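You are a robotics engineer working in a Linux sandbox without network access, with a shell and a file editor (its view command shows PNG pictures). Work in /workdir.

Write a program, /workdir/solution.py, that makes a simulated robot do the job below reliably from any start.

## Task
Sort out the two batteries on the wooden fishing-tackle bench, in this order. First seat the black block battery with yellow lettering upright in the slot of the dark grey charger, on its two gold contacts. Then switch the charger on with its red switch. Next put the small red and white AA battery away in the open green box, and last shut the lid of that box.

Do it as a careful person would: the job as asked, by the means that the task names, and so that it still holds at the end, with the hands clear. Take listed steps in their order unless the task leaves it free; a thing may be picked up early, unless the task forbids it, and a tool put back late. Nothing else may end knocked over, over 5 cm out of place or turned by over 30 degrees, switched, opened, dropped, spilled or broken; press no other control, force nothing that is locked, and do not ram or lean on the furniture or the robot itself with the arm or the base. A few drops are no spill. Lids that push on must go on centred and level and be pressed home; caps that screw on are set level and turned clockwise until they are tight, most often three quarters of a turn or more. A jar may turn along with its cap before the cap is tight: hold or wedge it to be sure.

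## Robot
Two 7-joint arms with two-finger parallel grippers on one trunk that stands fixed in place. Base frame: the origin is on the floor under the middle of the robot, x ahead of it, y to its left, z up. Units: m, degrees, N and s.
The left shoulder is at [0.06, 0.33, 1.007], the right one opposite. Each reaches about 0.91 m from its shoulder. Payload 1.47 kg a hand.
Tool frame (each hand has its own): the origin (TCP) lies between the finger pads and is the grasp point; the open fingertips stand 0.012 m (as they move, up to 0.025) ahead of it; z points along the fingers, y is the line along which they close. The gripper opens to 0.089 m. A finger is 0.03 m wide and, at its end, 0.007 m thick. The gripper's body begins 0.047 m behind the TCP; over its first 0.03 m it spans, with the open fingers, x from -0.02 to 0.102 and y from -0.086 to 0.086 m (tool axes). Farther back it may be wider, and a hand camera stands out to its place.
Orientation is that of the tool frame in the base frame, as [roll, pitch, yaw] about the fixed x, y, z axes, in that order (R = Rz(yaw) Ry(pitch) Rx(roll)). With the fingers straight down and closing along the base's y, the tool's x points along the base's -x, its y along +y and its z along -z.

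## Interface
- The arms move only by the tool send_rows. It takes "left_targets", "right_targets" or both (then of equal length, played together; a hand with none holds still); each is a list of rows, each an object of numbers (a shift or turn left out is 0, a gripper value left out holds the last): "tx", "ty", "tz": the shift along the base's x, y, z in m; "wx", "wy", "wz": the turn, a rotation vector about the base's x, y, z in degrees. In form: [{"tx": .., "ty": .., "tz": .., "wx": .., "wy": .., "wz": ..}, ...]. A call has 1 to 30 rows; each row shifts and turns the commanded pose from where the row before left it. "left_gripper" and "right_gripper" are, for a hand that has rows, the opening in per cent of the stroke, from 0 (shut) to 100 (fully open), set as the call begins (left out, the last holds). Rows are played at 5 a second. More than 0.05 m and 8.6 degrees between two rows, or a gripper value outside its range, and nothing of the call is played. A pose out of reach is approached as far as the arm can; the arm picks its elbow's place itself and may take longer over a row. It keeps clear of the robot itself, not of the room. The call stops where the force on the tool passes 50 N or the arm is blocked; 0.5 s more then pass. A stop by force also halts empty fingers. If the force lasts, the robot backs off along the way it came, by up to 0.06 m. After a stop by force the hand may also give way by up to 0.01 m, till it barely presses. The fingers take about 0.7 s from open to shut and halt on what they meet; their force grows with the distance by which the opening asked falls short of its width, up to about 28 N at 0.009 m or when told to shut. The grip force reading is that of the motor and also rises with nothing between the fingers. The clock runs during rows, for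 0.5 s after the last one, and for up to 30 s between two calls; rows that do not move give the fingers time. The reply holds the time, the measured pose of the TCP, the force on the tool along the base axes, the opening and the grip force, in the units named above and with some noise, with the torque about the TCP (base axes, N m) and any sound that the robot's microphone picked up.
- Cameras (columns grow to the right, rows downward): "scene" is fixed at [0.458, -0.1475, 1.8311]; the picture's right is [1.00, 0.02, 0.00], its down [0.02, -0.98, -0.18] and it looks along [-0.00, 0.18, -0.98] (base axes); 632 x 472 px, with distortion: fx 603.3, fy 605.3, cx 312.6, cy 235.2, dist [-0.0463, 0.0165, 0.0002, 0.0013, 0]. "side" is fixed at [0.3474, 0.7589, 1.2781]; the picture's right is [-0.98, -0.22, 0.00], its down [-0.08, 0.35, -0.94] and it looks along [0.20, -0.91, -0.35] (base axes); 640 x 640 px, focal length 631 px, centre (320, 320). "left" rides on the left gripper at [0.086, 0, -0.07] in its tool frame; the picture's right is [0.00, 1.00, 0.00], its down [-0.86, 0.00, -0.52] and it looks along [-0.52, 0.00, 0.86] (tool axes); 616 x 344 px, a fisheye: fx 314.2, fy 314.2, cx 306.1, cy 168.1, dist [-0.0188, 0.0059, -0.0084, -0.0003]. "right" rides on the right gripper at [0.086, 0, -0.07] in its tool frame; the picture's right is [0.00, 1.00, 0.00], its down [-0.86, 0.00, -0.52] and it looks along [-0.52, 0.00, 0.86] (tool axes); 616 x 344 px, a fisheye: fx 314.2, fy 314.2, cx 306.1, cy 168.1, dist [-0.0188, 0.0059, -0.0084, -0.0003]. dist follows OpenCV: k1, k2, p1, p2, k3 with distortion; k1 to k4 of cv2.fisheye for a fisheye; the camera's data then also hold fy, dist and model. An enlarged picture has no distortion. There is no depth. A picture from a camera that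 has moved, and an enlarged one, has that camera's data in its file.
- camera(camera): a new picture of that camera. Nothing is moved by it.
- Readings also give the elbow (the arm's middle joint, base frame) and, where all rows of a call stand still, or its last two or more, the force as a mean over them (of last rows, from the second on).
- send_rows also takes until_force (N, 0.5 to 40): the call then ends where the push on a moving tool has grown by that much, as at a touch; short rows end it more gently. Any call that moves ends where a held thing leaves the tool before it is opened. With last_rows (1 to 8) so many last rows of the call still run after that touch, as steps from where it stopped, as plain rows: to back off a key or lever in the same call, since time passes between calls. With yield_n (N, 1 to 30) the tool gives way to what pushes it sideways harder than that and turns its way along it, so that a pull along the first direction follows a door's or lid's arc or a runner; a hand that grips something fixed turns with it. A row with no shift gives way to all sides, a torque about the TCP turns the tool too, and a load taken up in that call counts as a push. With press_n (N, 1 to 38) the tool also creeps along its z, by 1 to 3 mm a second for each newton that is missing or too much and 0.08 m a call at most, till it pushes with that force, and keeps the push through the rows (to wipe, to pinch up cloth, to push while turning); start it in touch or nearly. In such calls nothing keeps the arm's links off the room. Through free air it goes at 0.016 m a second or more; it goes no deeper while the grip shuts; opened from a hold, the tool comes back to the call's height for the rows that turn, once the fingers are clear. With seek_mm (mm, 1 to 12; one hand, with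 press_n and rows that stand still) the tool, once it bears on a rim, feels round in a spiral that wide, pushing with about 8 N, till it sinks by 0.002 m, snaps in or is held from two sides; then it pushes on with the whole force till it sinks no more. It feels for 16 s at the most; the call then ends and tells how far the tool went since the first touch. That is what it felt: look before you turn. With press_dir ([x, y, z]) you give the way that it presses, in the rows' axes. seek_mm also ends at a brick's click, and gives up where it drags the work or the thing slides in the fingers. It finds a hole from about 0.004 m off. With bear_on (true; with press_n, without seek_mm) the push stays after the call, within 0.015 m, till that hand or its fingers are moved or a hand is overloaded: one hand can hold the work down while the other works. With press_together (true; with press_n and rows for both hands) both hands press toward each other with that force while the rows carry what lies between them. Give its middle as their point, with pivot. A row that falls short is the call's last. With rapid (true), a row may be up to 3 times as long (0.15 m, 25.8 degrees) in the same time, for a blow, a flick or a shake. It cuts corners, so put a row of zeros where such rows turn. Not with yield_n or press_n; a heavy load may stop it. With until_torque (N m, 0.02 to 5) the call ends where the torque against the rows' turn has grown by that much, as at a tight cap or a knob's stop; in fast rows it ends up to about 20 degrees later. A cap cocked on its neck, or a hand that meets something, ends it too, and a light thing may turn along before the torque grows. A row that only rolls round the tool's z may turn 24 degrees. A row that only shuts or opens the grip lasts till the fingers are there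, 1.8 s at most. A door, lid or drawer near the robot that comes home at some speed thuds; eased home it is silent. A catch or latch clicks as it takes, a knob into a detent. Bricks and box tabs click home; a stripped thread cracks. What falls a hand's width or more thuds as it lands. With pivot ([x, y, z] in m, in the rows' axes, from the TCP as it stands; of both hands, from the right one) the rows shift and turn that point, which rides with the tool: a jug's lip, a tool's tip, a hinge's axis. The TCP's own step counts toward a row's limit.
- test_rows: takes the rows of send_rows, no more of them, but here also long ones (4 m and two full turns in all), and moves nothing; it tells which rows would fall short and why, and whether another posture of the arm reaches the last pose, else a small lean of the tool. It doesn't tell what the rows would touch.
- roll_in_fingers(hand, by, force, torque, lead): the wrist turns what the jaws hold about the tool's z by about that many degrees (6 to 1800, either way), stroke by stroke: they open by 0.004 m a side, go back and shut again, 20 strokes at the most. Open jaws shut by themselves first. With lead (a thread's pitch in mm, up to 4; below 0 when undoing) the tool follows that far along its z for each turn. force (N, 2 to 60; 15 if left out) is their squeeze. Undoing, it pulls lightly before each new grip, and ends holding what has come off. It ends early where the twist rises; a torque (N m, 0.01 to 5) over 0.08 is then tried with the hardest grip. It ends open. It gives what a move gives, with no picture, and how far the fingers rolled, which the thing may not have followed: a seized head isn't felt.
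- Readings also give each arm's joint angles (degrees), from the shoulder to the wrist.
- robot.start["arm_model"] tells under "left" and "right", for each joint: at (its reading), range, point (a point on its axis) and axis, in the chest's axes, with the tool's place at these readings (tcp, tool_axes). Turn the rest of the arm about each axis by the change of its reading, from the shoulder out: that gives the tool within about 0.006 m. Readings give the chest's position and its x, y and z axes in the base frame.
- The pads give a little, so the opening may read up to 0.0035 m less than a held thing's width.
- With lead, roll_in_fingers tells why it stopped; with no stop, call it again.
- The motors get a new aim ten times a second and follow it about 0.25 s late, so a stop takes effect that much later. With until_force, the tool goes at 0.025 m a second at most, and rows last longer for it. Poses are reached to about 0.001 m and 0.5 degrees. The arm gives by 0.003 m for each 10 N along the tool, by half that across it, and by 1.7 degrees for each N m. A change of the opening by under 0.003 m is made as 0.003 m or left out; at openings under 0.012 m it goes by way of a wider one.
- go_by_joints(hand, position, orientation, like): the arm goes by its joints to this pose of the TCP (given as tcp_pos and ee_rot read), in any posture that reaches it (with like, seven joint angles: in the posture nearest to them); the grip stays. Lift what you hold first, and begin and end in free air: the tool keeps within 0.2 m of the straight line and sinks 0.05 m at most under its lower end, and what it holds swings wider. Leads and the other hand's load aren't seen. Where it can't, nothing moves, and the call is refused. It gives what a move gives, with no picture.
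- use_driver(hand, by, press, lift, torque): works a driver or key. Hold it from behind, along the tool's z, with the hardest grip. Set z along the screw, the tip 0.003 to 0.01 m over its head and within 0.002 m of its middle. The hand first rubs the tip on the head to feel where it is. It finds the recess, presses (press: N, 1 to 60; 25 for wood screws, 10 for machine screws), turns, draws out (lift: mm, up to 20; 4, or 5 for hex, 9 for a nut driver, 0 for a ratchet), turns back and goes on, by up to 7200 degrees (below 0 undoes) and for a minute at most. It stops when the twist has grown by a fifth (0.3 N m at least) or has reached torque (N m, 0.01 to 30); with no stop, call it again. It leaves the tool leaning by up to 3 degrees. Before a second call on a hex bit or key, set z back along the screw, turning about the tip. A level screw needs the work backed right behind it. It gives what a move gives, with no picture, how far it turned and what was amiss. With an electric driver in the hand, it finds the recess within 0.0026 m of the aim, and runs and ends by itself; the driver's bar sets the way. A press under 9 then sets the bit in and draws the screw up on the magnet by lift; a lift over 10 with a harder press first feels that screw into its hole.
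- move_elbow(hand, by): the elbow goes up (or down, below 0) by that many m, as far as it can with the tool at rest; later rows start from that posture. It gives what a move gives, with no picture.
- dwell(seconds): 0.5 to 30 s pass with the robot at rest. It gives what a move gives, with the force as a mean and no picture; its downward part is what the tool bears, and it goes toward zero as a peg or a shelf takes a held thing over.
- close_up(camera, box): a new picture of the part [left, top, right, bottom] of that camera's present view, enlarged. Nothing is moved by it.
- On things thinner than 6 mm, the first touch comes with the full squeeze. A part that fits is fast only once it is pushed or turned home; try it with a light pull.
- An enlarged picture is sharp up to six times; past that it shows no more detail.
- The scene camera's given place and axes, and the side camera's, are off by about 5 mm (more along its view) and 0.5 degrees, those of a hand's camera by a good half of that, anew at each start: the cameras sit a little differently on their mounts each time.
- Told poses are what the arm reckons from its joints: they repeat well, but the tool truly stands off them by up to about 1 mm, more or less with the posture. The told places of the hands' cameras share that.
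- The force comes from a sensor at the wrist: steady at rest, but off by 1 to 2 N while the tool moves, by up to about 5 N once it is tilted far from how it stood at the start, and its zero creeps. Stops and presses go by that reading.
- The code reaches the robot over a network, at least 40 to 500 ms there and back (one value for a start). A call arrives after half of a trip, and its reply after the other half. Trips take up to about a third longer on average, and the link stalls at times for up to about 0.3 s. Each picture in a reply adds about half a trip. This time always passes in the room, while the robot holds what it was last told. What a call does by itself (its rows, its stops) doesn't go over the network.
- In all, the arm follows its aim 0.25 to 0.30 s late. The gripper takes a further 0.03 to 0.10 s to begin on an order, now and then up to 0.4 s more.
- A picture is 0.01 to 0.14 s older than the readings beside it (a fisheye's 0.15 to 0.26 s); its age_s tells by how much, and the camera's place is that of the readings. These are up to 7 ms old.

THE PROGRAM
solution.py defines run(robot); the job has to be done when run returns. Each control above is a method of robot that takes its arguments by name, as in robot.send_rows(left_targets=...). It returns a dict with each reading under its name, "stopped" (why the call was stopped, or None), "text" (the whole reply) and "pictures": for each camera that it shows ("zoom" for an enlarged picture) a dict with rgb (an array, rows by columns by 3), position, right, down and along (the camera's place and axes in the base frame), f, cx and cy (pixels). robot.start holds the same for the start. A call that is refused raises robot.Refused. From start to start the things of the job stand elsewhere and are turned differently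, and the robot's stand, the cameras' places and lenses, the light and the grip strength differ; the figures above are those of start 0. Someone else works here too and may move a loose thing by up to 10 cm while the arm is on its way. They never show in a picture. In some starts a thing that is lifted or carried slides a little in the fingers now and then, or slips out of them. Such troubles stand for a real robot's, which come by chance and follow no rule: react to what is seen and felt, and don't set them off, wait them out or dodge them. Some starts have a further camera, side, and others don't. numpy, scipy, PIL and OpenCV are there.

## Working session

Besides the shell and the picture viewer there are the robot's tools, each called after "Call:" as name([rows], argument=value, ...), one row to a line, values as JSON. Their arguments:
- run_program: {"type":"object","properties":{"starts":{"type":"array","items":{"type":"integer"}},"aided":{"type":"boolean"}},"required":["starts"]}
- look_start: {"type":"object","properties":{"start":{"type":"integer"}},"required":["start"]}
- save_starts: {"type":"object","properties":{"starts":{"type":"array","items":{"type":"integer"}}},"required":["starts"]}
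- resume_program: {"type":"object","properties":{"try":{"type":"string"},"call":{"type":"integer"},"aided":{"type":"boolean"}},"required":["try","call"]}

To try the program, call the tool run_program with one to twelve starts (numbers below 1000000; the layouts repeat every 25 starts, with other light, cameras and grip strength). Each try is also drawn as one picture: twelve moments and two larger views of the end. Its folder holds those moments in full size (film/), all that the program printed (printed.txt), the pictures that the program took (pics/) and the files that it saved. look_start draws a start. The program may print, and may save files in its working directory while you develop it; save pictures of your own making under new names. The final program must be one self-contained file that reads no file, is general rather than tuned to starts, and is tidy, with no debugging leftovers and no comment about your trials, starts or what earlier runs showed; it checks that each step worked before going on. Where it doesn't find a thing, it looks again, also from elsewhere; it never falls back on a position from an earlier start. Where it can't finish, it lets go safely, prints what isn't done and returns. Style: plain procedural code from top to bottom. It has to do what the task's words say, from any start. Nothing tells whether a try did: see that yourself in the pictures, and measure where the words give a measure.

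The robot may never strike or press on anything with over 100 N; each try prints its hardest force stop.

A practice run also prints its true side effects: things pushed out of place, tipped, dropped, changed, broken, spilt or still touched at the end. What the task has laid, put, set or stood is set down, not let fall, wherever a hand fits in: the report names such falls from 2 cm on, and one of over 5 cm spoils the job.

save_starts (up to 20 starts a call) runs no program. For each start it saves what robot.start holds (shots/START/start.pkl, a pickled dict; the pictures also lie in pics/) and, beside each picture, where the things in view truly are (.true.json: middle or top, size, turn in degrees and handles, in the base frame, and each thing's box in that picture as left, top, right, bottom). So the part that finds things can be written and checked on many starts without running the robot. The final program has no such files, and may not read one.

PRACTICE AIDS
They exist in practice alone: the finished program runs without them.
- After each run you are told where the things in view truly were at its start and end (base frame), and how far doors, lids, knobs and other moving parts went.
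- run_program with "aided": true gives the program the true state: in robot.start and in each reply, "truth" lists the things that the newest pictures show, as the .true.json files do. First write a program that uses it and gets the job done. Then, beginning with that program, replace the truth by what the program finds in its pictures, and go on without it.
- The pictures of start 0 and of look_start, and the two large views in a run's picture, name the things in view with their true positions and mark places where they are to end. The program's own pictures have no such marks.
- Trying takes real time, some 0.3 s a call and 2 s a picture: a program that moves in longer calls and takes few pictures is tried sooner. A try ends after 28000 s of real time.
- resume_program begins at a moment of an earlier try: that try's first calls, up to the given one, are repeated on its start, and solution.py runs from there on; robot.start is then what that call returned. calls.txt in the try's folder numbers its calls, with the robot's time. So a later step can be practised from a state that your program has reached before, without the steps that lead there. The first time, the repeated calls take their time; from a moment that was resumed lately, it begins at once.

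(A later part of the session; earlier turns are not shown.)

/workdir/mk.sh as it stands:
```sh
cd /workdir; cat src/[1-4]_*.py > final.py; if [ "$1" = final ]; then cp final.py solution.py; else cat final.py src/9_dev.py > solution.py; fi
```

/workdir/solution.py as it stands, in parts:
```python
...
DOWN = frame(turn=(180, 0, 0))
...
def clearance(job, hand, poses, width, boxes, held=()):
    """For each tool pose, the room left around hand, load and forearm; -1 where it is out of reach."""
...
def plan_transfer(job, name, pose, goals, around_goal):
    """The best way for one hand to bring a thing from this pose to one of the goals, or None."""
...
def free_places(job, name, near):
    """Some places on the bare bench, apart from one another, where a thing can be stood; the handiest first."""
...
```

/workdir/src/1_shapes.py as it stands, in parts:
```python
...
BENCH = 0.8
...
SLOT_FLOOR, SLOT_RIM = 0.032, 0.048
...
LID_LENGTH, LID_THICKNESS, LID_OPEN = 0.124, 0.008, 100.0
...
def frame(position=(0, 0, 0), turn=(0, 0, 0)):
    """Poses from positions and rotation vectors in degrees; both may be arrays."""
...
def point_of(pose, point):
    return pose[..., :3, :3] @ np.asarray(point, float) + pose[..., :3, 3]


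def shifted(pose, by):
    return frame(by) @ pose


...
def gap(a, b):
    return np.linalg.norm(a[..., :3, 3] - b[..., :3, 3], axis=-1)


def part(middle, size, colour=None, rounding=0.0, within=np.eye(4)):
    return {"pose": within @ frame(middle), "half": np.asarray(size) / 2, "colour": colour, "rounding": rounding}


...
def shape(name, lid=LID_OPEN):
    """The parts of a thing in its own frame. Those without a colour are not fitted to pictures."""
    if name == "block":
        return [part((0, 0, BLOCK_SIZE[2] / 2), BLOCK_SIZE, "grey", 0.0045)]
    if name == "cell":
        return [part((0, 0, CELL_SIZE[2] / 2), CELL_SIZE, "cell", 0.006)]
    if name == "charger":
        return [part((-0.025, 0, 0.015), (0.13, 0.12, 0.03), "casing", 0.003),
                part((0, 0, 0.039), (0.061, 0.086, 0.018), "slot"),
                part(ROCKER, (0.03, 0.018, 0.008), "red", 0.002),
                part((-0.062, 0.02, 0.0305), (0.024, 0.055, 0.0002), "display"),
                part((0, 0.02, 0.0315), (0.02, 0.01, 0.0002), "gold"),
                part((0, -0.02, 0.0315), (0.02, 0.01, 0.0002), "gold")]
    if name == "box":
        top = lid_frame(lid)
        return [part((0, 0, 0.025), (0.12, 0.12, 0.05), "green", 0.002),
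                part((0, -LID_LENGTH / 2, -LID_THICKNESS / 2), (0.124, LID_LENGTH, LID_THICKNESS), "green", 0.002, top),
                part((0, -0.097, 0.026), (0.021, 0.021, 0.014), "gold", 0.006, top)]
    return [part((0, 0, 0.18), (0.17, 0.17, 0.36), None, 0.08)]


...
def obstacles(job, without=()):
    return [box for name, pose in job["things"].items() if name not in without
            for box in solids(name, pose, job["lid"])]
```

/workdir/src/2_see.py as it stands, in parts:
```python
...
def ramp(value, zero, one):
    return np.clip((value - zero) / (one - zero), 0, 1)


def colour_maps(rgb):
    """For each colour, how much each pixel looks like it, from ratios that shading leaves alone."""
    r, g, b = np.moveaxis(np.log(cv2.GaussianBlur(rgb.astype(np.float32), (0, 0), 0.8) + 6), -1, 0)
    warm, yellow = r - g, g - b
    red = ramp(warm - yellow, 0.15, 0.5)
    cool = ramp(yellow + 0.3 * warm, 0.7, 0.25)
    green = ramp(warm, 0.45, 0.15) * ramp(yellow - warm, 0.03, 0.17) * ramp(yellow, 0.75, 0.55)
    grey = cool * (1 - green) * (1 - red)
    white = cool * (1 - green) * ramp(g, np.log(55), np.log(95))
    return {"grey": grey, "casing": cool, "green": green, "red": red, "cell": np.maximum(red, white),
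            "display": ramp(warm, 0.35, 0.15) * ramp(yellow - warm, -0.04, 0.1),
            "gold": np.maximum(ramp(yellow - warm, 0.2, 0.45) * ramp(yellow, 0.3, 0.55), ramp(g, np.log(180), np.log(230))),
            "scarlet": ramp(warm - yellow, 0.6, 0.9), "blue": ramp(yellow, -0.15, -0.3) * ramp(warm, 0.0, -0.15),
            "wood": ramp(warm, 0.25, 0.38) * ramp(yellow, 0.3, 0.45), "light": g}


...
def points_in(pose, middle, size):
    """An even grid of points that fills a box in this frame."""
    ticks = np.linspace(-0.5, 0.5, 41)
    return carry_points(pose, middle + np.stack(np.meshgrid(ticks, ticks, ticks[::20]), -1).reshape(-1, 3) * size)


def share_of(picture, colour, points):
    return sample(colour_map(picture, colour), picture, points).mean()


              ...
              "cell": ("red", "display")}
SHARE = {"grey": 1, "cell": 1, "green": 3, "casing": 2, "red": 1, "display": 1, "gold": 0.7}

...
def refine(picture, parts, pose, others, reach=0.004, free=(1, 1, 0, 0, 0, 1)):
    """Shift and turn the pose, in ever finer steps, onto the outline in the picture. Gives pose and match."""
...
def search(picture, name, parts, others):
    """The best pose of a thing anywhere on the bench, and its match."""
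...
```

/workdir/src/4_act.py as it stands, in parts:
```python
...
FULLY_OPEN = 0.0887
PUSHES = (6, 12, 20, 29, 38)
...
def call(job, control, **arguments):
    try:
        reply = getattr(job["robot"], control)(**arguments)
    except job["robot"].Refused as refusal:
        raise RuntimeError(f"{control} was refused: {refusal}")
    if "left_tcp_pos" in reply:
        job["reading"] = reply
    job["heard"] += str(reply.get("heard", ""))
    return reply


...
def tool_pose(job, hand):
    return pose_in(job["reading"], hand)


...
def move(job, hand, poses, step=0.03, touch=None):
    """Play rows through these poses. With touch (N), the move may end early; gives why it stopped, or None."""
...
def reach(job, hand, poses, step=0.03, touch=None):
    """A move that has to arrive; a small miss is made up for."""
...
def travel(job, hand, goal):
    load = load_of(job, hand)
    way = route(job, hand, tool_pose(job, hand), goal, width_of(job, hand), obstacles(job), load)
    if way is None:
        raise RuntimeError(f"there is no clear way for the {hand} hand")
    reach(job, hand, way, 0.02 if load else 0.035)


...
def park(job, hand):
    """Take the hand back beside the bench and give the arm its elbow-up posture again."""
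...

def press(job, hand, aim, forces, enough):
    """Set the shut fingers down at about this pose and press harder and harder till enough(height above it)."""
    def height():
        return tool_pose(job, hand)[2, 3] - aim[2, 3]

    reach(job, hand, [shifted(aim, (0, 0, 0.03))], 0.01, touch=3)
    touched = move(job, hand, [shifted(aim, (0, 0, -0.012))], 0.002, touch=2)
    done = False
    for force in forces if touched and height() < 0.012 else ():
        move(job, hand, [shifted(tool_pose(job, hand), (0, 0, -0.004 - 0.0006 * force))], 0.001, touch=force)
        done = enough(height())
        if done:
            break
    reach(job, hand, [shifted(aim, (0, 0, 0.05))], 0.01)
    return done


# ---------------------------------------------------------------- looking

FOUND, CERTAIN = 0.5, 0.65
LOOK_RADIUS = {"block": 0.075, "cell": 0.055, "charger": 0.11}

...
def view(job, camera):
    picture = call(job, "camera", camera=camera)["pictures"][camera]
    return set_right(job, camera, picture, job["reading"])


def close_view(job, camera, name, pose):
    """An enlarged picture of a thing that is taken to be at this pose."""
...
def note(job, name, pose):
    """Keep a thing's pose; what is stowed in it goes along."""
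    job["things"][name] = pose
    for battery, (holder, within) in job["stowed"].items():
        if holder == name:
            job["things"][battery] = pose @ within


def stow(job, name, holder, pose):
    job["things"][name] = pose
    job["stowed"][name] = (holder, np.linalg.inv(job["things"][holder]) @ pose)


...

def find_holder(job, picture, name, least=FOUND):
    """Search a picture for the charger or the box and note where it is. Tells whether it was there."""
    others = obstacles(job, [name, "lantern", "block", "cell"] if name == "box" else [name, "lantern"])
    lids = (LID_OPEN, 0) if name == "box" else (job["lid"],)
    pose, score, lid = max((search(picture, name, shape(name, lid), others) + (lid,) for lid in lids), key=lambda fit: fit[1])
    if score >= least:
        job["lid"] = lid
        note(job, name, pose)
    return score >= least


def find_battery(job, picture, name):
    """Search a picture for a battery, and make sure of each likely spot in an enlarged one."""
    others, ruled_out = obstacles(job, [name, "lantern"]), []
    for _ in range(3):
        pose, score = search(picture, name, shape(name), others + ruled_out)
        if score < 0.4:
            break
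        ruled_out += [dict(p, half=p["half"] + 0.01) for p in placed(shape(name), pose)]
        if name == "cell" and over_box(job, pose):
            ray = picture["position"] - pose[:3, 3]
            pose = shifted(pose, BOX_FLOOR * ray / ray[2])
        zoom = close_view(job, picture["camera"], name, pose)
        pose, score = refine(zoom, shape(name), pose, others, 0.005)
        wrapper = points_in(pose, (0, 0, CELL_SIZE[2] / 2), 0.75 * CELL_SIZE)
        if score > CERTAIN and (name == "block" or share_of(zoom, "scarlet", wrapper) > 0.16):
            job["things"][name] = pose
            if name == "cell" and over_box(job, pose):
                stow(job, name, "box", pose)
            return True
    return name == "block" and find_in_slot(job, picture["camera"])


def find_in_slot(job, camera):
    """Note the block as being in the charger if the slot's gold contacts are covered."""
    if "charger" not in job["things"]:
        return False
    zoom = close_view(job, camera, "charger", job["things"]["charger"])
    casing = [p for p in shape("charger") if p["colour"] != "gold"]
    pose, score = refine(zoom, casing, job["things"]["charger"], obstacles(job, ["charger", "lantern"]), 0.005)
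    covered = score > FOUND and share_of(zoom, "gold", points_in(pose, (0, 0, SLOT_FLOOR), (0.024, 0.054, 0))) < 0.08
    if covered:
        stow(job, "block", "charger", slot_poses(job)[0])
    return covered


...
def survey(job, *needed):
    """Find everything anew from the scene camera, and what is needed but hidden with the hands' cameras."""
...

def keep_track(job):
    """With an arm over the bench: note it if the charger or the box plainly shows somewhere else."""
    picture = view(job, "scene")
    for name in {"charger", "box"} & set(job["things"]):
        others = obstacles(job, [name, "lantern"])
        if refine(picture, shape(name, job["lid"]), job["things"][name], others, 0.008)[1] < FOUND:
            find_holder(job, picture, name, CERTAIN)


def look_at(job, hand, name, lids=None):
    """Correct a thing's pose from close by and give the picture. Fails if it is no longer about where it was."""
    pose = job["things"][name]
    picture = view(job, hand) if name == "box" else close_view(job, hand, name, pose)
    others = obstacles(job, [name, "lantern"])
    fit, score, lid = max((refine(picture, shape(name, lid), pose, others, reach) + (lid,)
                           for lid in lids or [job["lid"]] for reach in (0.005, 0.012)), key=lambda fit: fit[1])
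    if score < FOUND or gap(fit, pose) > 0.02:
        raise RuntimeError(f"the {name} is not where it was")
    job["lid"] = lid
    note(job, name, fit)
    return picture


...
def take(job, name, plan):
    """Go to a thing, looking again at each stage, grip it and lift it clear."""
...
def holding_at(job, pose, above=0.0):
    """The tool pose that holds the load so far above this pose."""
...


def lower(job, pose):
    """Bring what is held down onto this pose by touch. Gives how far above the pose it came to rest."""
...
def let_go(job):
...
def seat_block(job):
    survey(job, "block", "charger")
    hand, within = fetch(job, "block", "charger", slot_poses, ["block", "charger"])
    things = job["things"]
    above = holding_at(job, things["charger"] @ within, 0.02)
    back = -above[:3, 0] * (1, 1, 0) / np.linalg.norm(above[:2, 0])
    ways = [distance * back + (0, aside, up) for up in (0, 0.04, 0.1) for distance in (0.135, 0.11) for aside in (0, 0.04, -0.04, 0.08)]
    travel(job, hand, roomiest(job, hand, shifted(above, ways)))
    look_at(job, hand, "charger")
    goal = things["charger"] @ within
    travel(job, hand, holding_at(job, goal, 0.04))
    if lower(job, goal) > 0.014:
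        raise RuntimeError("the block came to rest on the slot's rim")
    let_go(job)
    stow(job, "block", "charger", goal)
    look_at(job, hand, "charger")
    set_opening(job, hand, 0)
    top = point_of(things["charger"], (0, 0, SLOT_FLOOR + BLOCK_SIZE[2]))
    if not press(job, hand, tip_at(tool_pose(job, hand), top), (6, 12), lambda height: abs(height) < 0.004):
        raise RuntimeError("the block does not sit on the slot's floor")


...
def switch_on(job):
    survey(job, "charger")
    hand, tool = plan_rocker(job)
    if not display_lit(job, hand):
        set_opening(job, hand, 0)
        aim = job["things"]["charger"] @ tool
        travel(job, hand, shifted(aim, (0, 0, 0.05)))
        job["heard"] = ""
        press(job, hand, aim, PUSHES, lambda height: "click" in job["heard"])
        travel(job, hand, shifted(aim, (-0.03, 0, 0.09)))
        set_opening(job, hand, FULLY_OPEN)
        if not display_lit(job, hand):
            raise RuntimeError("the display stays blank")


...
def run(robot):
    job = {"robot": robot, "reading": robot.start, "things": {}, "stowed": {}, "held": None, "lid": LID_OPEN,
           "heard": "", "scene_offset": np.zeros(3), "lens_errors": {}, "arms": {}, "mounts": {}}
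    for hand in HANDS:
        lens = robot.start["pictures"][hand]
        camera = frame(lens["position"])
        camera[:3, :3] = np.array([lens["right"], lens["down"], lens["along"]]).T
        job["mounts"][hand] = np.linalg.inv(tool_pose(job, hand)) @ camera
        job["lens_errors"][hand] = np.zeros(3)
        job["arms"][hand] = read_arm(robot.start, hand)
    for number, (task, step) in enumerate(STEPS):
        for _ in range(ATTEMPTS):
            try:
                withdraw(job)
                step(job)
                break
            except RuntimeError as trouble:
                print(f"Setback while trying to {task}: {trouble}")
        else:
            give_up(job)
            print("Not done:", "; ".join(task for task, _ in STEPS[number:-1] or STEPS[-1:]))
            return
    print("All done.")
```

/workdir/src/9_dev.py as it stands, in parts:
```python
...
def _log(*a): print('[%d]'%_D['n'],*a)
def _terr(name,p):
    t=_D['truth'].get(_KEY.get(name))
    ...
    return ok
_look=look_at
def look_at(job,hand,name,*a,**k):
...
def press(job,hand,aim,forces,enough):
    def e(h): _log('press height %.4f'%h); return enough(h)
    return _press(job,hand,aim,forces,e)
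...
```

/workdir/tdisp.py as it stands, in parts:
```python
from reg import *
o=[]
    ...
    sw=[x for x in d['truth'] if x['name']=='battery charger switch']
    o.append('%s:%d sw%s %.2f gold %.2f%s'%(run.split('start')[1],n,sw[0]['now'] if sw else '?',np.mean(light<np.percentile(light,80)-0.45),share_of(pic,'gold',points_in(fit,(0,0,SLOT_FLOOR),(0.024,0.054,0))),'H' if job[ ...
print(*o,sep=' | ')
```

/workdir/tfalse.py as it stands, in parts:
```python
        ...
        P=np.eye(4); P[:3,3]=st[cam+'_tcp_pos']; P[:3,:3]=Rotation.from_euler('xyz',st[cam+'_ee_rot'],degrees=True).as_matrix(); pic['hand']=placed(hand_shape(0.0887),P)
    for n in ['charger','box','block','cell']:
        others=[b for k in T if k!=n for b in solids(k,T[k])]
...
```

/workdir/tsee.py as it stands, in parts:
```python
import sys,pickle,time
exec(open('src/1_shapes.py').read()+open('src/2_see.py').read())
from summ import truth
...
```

View /workdir/pics/m.png

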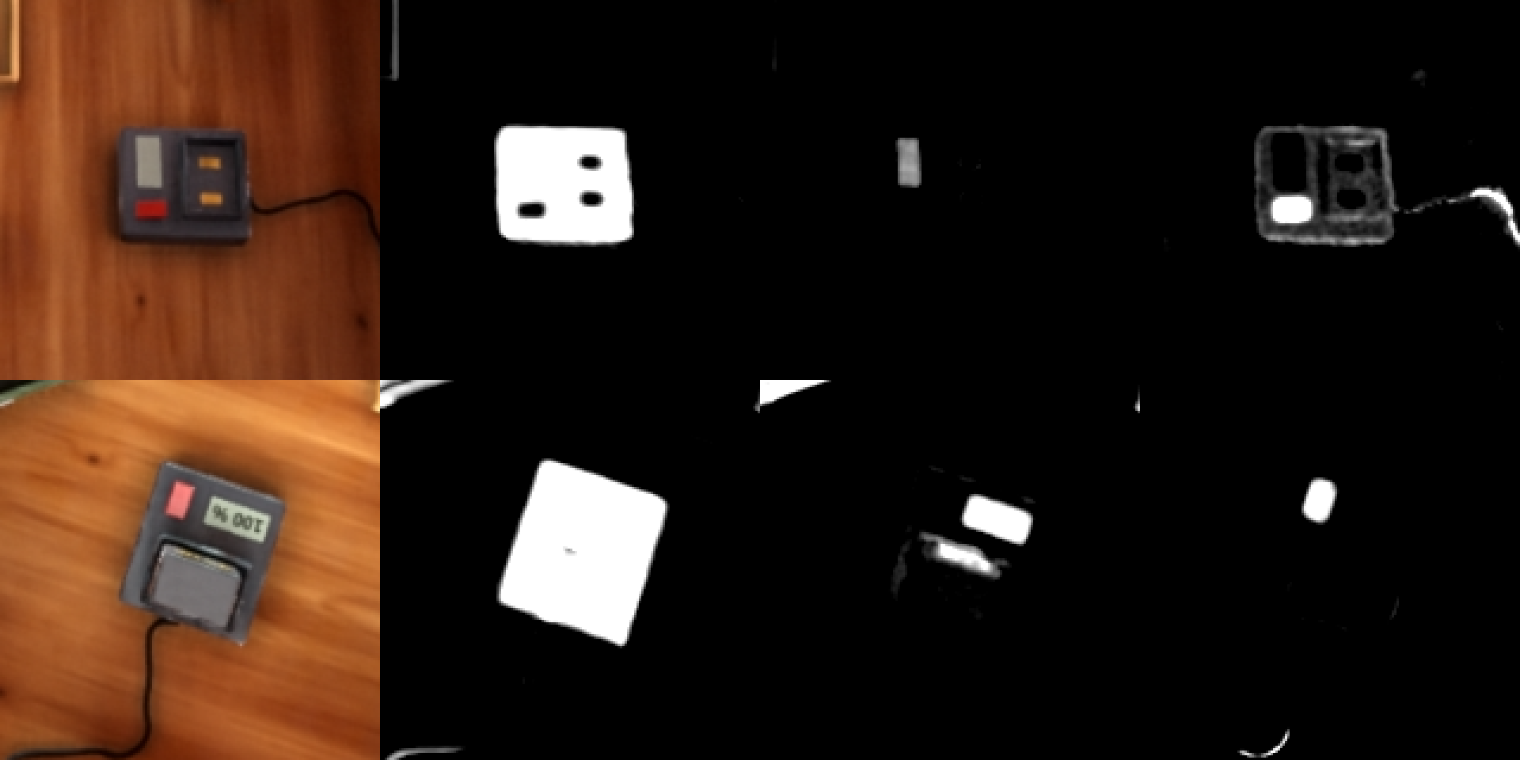

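```bash
cd /workdir && python - <<'E'
s=open('src/1_shapes.py').read()
s=s.replace('0.0002), "gold"),','0.0002), "contact"),').replace('0.0002), "gold")]','0.0002), "contact")]')
open('src/1_shapes.py','w').write(s)
s=open('src/2_see.py').read()
s=s.replace('''    return {"grey": grey, "casing": cool, "green": green, "red": red, "cell": np.maximum(red, white),
''','''    gold = np.maximum(ramp(yellow - warm, 0.2, 0.45) * ramp(yellow, 0.3, 0.55), ramp(g, np.log(180), np.log(230)))
    return {"grey": grey, "casing": cool, "green": green, "red": red, "cell": np.maximum(red, white),
''')
s=s.replace('''            "gold": np.maximum(ramp(yellow - warm, 0.2, 0.45) * ramp(yellow, 0.3, 0.55), ramp(g, np.log(180), np.log(230))),
''','''            "gold": gold, "contact": np.maximum(gold, 1 - cool),
''')
s=s.replace('"display": 1, "gold": 0.7}','"display": 1, "gold": 0.7, "contact": 0.7}')
open('src/2_see.py','w').write(s)

s=open('src/4_act.py').read()
a=s.index("def find_holder"); b=s.index("def find_battery")
s=s[:a]+'''def seek_holder(job, picture, name, lid):
    """The best pose of the charger or the box in a picture, its match, and the lid's angle that was assumed."""
    inside = [battery for battery, (holder, _) in job["stowed"].items() if holder == name]
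    parts = [p for p in shape(name, lid) if not (inside and p["colour"] == "contact")]
    return search(picture, name, parts, obstacles(job, [name, "lantern"] + inside)) + (lid,)


def find_holder(job, picture, name):
    """Search a picture for the charger or the box and note where it is. Tells whether it was there."""
    lids = (LID_OPEN, 0) if name == "box" else (job["lid"],)
    pose, score, lid = max((seek_holder(job, picture, name, lid) for lid in lids), key=lambda fit: fit[1])
    if score > FOUND:
        job["lid"] = lid
        note(job, name, pose)
    return score > FOUND


'''+s[b:]
s=s.replace('''p["colour"] != "gold"]''','''p["colour"] != "contact"]''')
s=s.replace('''share_of(zoom, "gold", points_in(pose, (0, 0, SLOT_FLOOR), (0.024, 0.054, 0))) < 0.08''','''share_of(zoom, "contact", points_in(pose, (0, 0, SLOT_FLOOR), (0.024, 0.054, 0))) < 0.12''')
a=s.index("def keep_track"); b=s.index("def look_at")
s=s[:a]+'''def keep_track(job):
    """With an arm over the bench: note it if the charger or the box plainly shows somewhere else nearby."""
    picture = view(job, "scene")
    for name in sorted({"charger", "box"} & set(job["things"])):
        before = job["things"][name]
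        if refine(picture, shape(name, job["lid"]), before, obstacles(job, [name, "lantern"]), 0.008)[1] < STILL_THERE:
            pose, score, _ = seek_holder(job, picture, name, job["lid"])
            if score > CERTAIN and gap(pose, before) < 0.15:
                note(job, name, pose)


'''+s[b:]
s=s.replace("FOUND, CERTAIN = 0.5, 0.65","STILL_THERE, FOUND, CERTAIN = 0.4, 0.5, 0.65")
s=s.replace("if score < FOUND or gap(fit, pose) > 0.02:","if score < STILL_THERE or gap(fit, pose) > 0.02:")
s=s.replace("        if score < 0.4:\n            break","        if score < STILL_THERE:\n            break")
a=s.index("def press("); b=s.index("# ---------------------------------------------------------------- looking")
s=s[:a]+'''def press(job, hand, aim, forces, enough):
    """Set the shut fingers down at about this pose and press harder and harder till it is enough.

    enough is asked with the height above the pose and with how far the fingers have sunk since they touched.
    """
    def height():
        return tool_pose(job, hand)[2, 3] - aim[2, 3]

    reach(job, hand, [shifted(aim, (0, 0, 0.03))], 0.01, touch=3)
    touched = move(job, hand, [shifted(aim, (0, 0, -0.012))], 0.002, touch=2)
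    first, done = height(), False
    for force in forces if touched and first < 0.012 else ():
        move(job, hand, [shifted(tool_pose(job, hand), (0, 0, -0.004 - 0.0006 * force))], 0.001, touch=force)
        done = enough(height(), first - height())
        if done:
            break
    reach(job, hand, [shifted(aim, (0, 0, 0.05))], 0.01)
    return done


'''+s[b:]
s=s.replace("lambda height: abs(height) < 0.004","lambda height, _: abs(height) < 0.004")
s=s.replace('''        job["heard"] = ""
        press(job, hand, aim, PUSHES, lambda height: "click" in job["heard"])''','''        press(job, hand, aim, PUSHES, lambda height, sunk: sunk > 0.002 or height < -0.004)''')
s=s.replace('''    job["heard"] += str(reply.get("heard", ""))
''','').replace('"heard": "", ','')
s=s.replace('''    goal = things["charger"] @ within
    travel(job, hand, holding_at(job, goal, 0.04))
    if lower(job, goal) > 0.014:
        raise RuntimeError("the block came to rest on the slot's rim")
    let_go(job)
    stow(job, "block", "charger", goal)
''','''    travel(job, hand, holding_at(job, things["charger"] @ within, 0.04))
    for nudge in [(0, 0), *itertools.product((-0.003, 0.003), repeat=2)]:
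        goal = things["charger"] @ frame((*nudge, 0)) @ within
        reach(job, hand, [holding_at(job, goal, 0.04)], 0.01)
        if lower(job, goal) < 0.0135:
            break
        reach(job, hand, [holding_at(job, goal, 0.04)], 0.01)
    else:
        raise RuntimeError("the block keeps landing on the slot's rim")
    let_go(job)
    stow(job, "block", "charger", things["charger"] @ within)
''')
open('src/4_act.py','w').write(s)

s=open('src/9_dev.py').read()
s=s.replace("""    def e(h): _log('press height %.4f'%h); return enough(h)""","""    def e(h,k): _log('press height %.4f sunk %.4f'%(h,k)); return enough(h,k)""")
s=s.replace("_look=look_at","""_kt=keep_track
def keep_track(job):
    b=dict(job['things']); _kt(job)
    for n in ('box','charger'):
        if n in b and b[n] is not job['things'][n]: _log('TRACKED',n,'moved %.3f'%gap(b[n],job['things'][n]),_terr(n,job['things'][n]))
_look=look_at""")
open('src/9_dev.py','w').write(s)
E
export OMP_NUM_THREADS=1; sed -i "s/for n in \['charger','box','block','cell'\]:/for n in ['charger']:/" tfalse.py; (python tfalse.py scene 0 18 > /tmp/a.txt & python tfalse.py scene 18 35 > /tmp/b.txt; wait; cat /tmp/a.txt /tmp/b.txt | sed 's/| charger//' | tr '\n' ';'); sed -i "s/'gold',points_in/'contact',points_in/; s/008_\*/010_*/" tdisp.py; python tdisp.py | tr '|' '\n' | awk '{print $3,$5}' | sort | uniq -c | tr '\n' ';'
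cat > t_tip.py <<'E'

def _tip(job):
    survey(job,"block")
    rest=frame((0,0.025,0.0225),(90,0,0))
    pose=job["things"]["block"]; spots=frame(free_places(job,"block",pose[:3,3])[0],[(0,0,y) for y in range(0,360,30)])@rest
    plan=plan_transfer(job,"block",pose,spots,obstacles(job,["block"])+[part((0.6,0,BENCH-0.05),(2,2,0.1))]); plan['final']=False
    take(job,"block",plan); travel(job,plan['hand'],holding_at(job,plan['goal'],0.035))
    lower(job,plan['goal']); let_go(job); park(job,plan['hand'])
    close_view(job,'scene','block',plan['goal'])
    c=point_of(plan['goal'],(0,0,0.025)); h='left'
    for a in (0,90,180,270):
        t=frame(c)@frame(turn=(0,0,np.degrees(np.arctan2(plan['goal'][1,0],plan['goal'][0,0]))+a))@frame((0.03,0,0.13),(0,10,0))@DOWN
        if clearance(job,h,t,FULLY_OPEN,obstacles(job))>0.02: travel(job,h,t); close_view(job,h,'block',plan['goal'])
STEPS=(STEPS[0],("tip",_tip),STEPS[-1])
E
sh mk.sh; cat t_tip.py >> solution.py
```

```text
0   0.94 false 0.28;1   0.93 false 0.26;2   0.84 false 0.29;3   0.91 false 0.17;4   0.92 false 0.48 [ 0.78 -0.14];5   0.90 false 0.16;6   0.87 false 0.31;7   0.85 false 0.37;8   0.93 false 0.46 [ 0.8  -0.15];9   0.86 false 0.12;10   0.95 false 0.35;11   0.88 false 0.21;12   0.86 false 0.28;13   0.87 false 0.30;14   0.77 false 0.22;15   0.88 false 0.33;16   0.90 false 0.30;17   0.91 false 0.30;18   0.91 false 0.25;19   0.93 false 0.27;20   0.92 false 0.32;21   0.87 false 0.29;22   0.90 false 0.49 [ 0.8 -0.2];23   0.89 false 0.34;24   0.89 false 0.21;25   0.91 false 0.30;26   0.92 false 0.37;27   0.89 false 0.20;28   0.88 false 0.24;29   0.92 false 0.29;30   0.94 false 0.27;31   0.93 false 0.19;32   0.91 false 0.28;33   0.92 false 0.23;34   0.93 false 0.12;     23 0.00 0.00;      2 0.00 0.01;      1 0.00 0.02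;      1 0.00 0.04;      1 0.00 0.15H;      1 0.00 0.28H;      7 0.00 0.29H;      1 0.00 0.30H;      1 0.00 0.31H;      1 0.00 0.32H;      1 0.00 0.41H;      1 0.21 0.00;      1 0.27 0.00;      1 0.28 0.00;      1 0.30 0.00;      1 0.31 0.03;      1 0.31 0.05;      5 0.32 0.00;      1 0.33 0.00;      1 0.33 0.01;
```

Call:
run_program(starts=[18], aided=true)

```text
start 18: the program crashed; ended at 31 s after 14 calls; force stops 0; side effects: none; picture: runs/011_start18/film.png
truly, at the start (base frame, m): sounder battery middle [0.509, 0.156, 0.825], turned 130.0 degrees; battery charger bay top [0.77, 0.15, 0.832], turned -90.0 degrees; battery charger switch middle [0.708, 0.115, 0.835], turned to -10.0 degrees (shut -10.0, open 10.0); aa battery middle [0.425, 0.132, 0.807], turned -7.0 degrees; lure box middle [0.448, -0.227, 0.825], turned -118.0 degrees; lure box lid middle [0.511, -0.261, 0.92], turned to 100.0 degrees (shut 0.0, open 100.0); spoon lure middle [0.495, 0.297, 0.811], turned -90.0 degrees; spoon lure middle [0.499, 0.346, 0.811], turned -77.0 degrees; oil lantern middle [0.64, -0.38, 0.977], turned -90.0 degrees; lure tray middle [0.51, 0.38, 0.812], turned -90.0 degrees; wobbler lure middle [0.513, 0.395, 0.816], turned -86.0 degrees; oil lantern globe middle [0.638, -0.38, 0.929], slid to -0.0 (shut 0.0, open 0.04); oil lantern wick dial middle [0.571, -0.38, 0.832], turned to 0.0 degrees (shut 0.0, open 90.0); wobbler lure middle [0.503, 0.437, 0.816], turned -79.0 degrees
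truly, at the end (base frame, m): sounder battery middle [0.509, 0.156, 0.825], turned 130.0 degrees; battery charger bay top [0.77, 0.15, 0.832], turned -90.0 degrees; battery charger switch middle [0.708, 0.115, 0.835], turned to -10.0 degrees (shut -10.0, open 10.0); aa battery middle [0.425, 0.132, 0.807], turned -7.0 degrees; lure box middle [0.448, -0.227, 0.825], turned -118.0 degrees; lure box lid middle [0.511, -0.261, 0.92], turned to 100.0 degrees (shut 0.0, open 100.0); spoon lure middle [0.499, 0.346, 0.811], turned -77.0 degrees; wobbler lure middle [0.513, 0.395, 0.816], turned -86.0 degrees; wobbler lure middle [0.503, 0.437, 0.816], turned -79.0 degrees; spoon lure middle [0.495, 0.297, 0.811], turned -90.0 degrees; lure tray middle [0.51, 0.38, 0.812], turned -90.0 degrees; wobbler lure middle [0.504, 0.475, 0.816], turned -85.0 degrees; oil lantern middle [0.64, -0.38, 0.977], turned -90.0 degrees; oil lantern globe middle [0.638, -0.38, 0.929], slid to -0.0 (shut 0.0, open 0.04); oil lantern wick dial middle [0.571, -0.38, 0.832], turned to 0.0 degrees (shut 0.0, open 90.0)
truly, parts that move: battery charger switch turns from -10 (shut) to 10 (open) degrees: -10 at the start, -10 to -10 on the way, -10 at the end; lure box lid turns from 0 (shut) to 100 (open) degrees: 100 at the start, 100 to 100 on the way, 100 at the end; oil lantern globe slides from 0 (shut) to 40 (open) mm: -0 at the start, -0 to -0 on the way, -0 at the end; oil lantern wick dial turns from 0 (shut) to 90 (open) degrees: 0 at the start, 0 to 0 on the way, 0 at the end

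Traceback (most recent call last):
  File "solution.py", line 1376, in run
    try: _run2(robot)
         ~~~~~^^^^^^^
  File "solution.py", line 1371, in run
    np.set_printoptions(suppress=True,linewidth=200); _run(robot); print('cpu %.0f'%(_tm.process_time()-_D['t0']))
                                                      ~~~~^^^^^^^
  File "solution.py", line 1284, in run
    step(job)
    ~~~~^^^^^
  File "solution.py", line 1384, in _tip
    plan=plan_transfer(job,"block",pose,spots,obstacles(job,["block"])+[part((0.6,0,BENCH-0.05),(2,2,0.1))]); plan['final']=False
                                                                                                              ~~~~^^^^^^^^^
TypeError: 'NoneType' object does not support item assignment
```

```bash
cd /workdir; ls; cat mk.sh; wc -l src/*.py
```

```text
col.py
final.py
mk.sh
mont.py
o1
o2
ortho.py
ov.py
pics
reg.py
rl.py
runs
shots
solution.py
src
src_v1
start0
summ.py
t1.py
t2.py
t3.py
t4.py
t5.py
t_tip.py
t_zoom.py
tc.py
tch.py
tdisp.py
tfalse.py
tl.py
tmoved.py
tplan.py
tres.py
tsee.py
tz.py
tz2.py
xlib.py
cd /workdir; cat src/[1-4]_*.py > final.py; if [ "$1" = final ]; then cp final.py solution.py; else cat final.py src/9_dev.py > solution.py; fi
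  122 src/1_shapes.py
  251 src/2_see.py
  334 src/3_plan.py
  585 src/4_act.py
   86 src/9_dev.py
 1378 total
```

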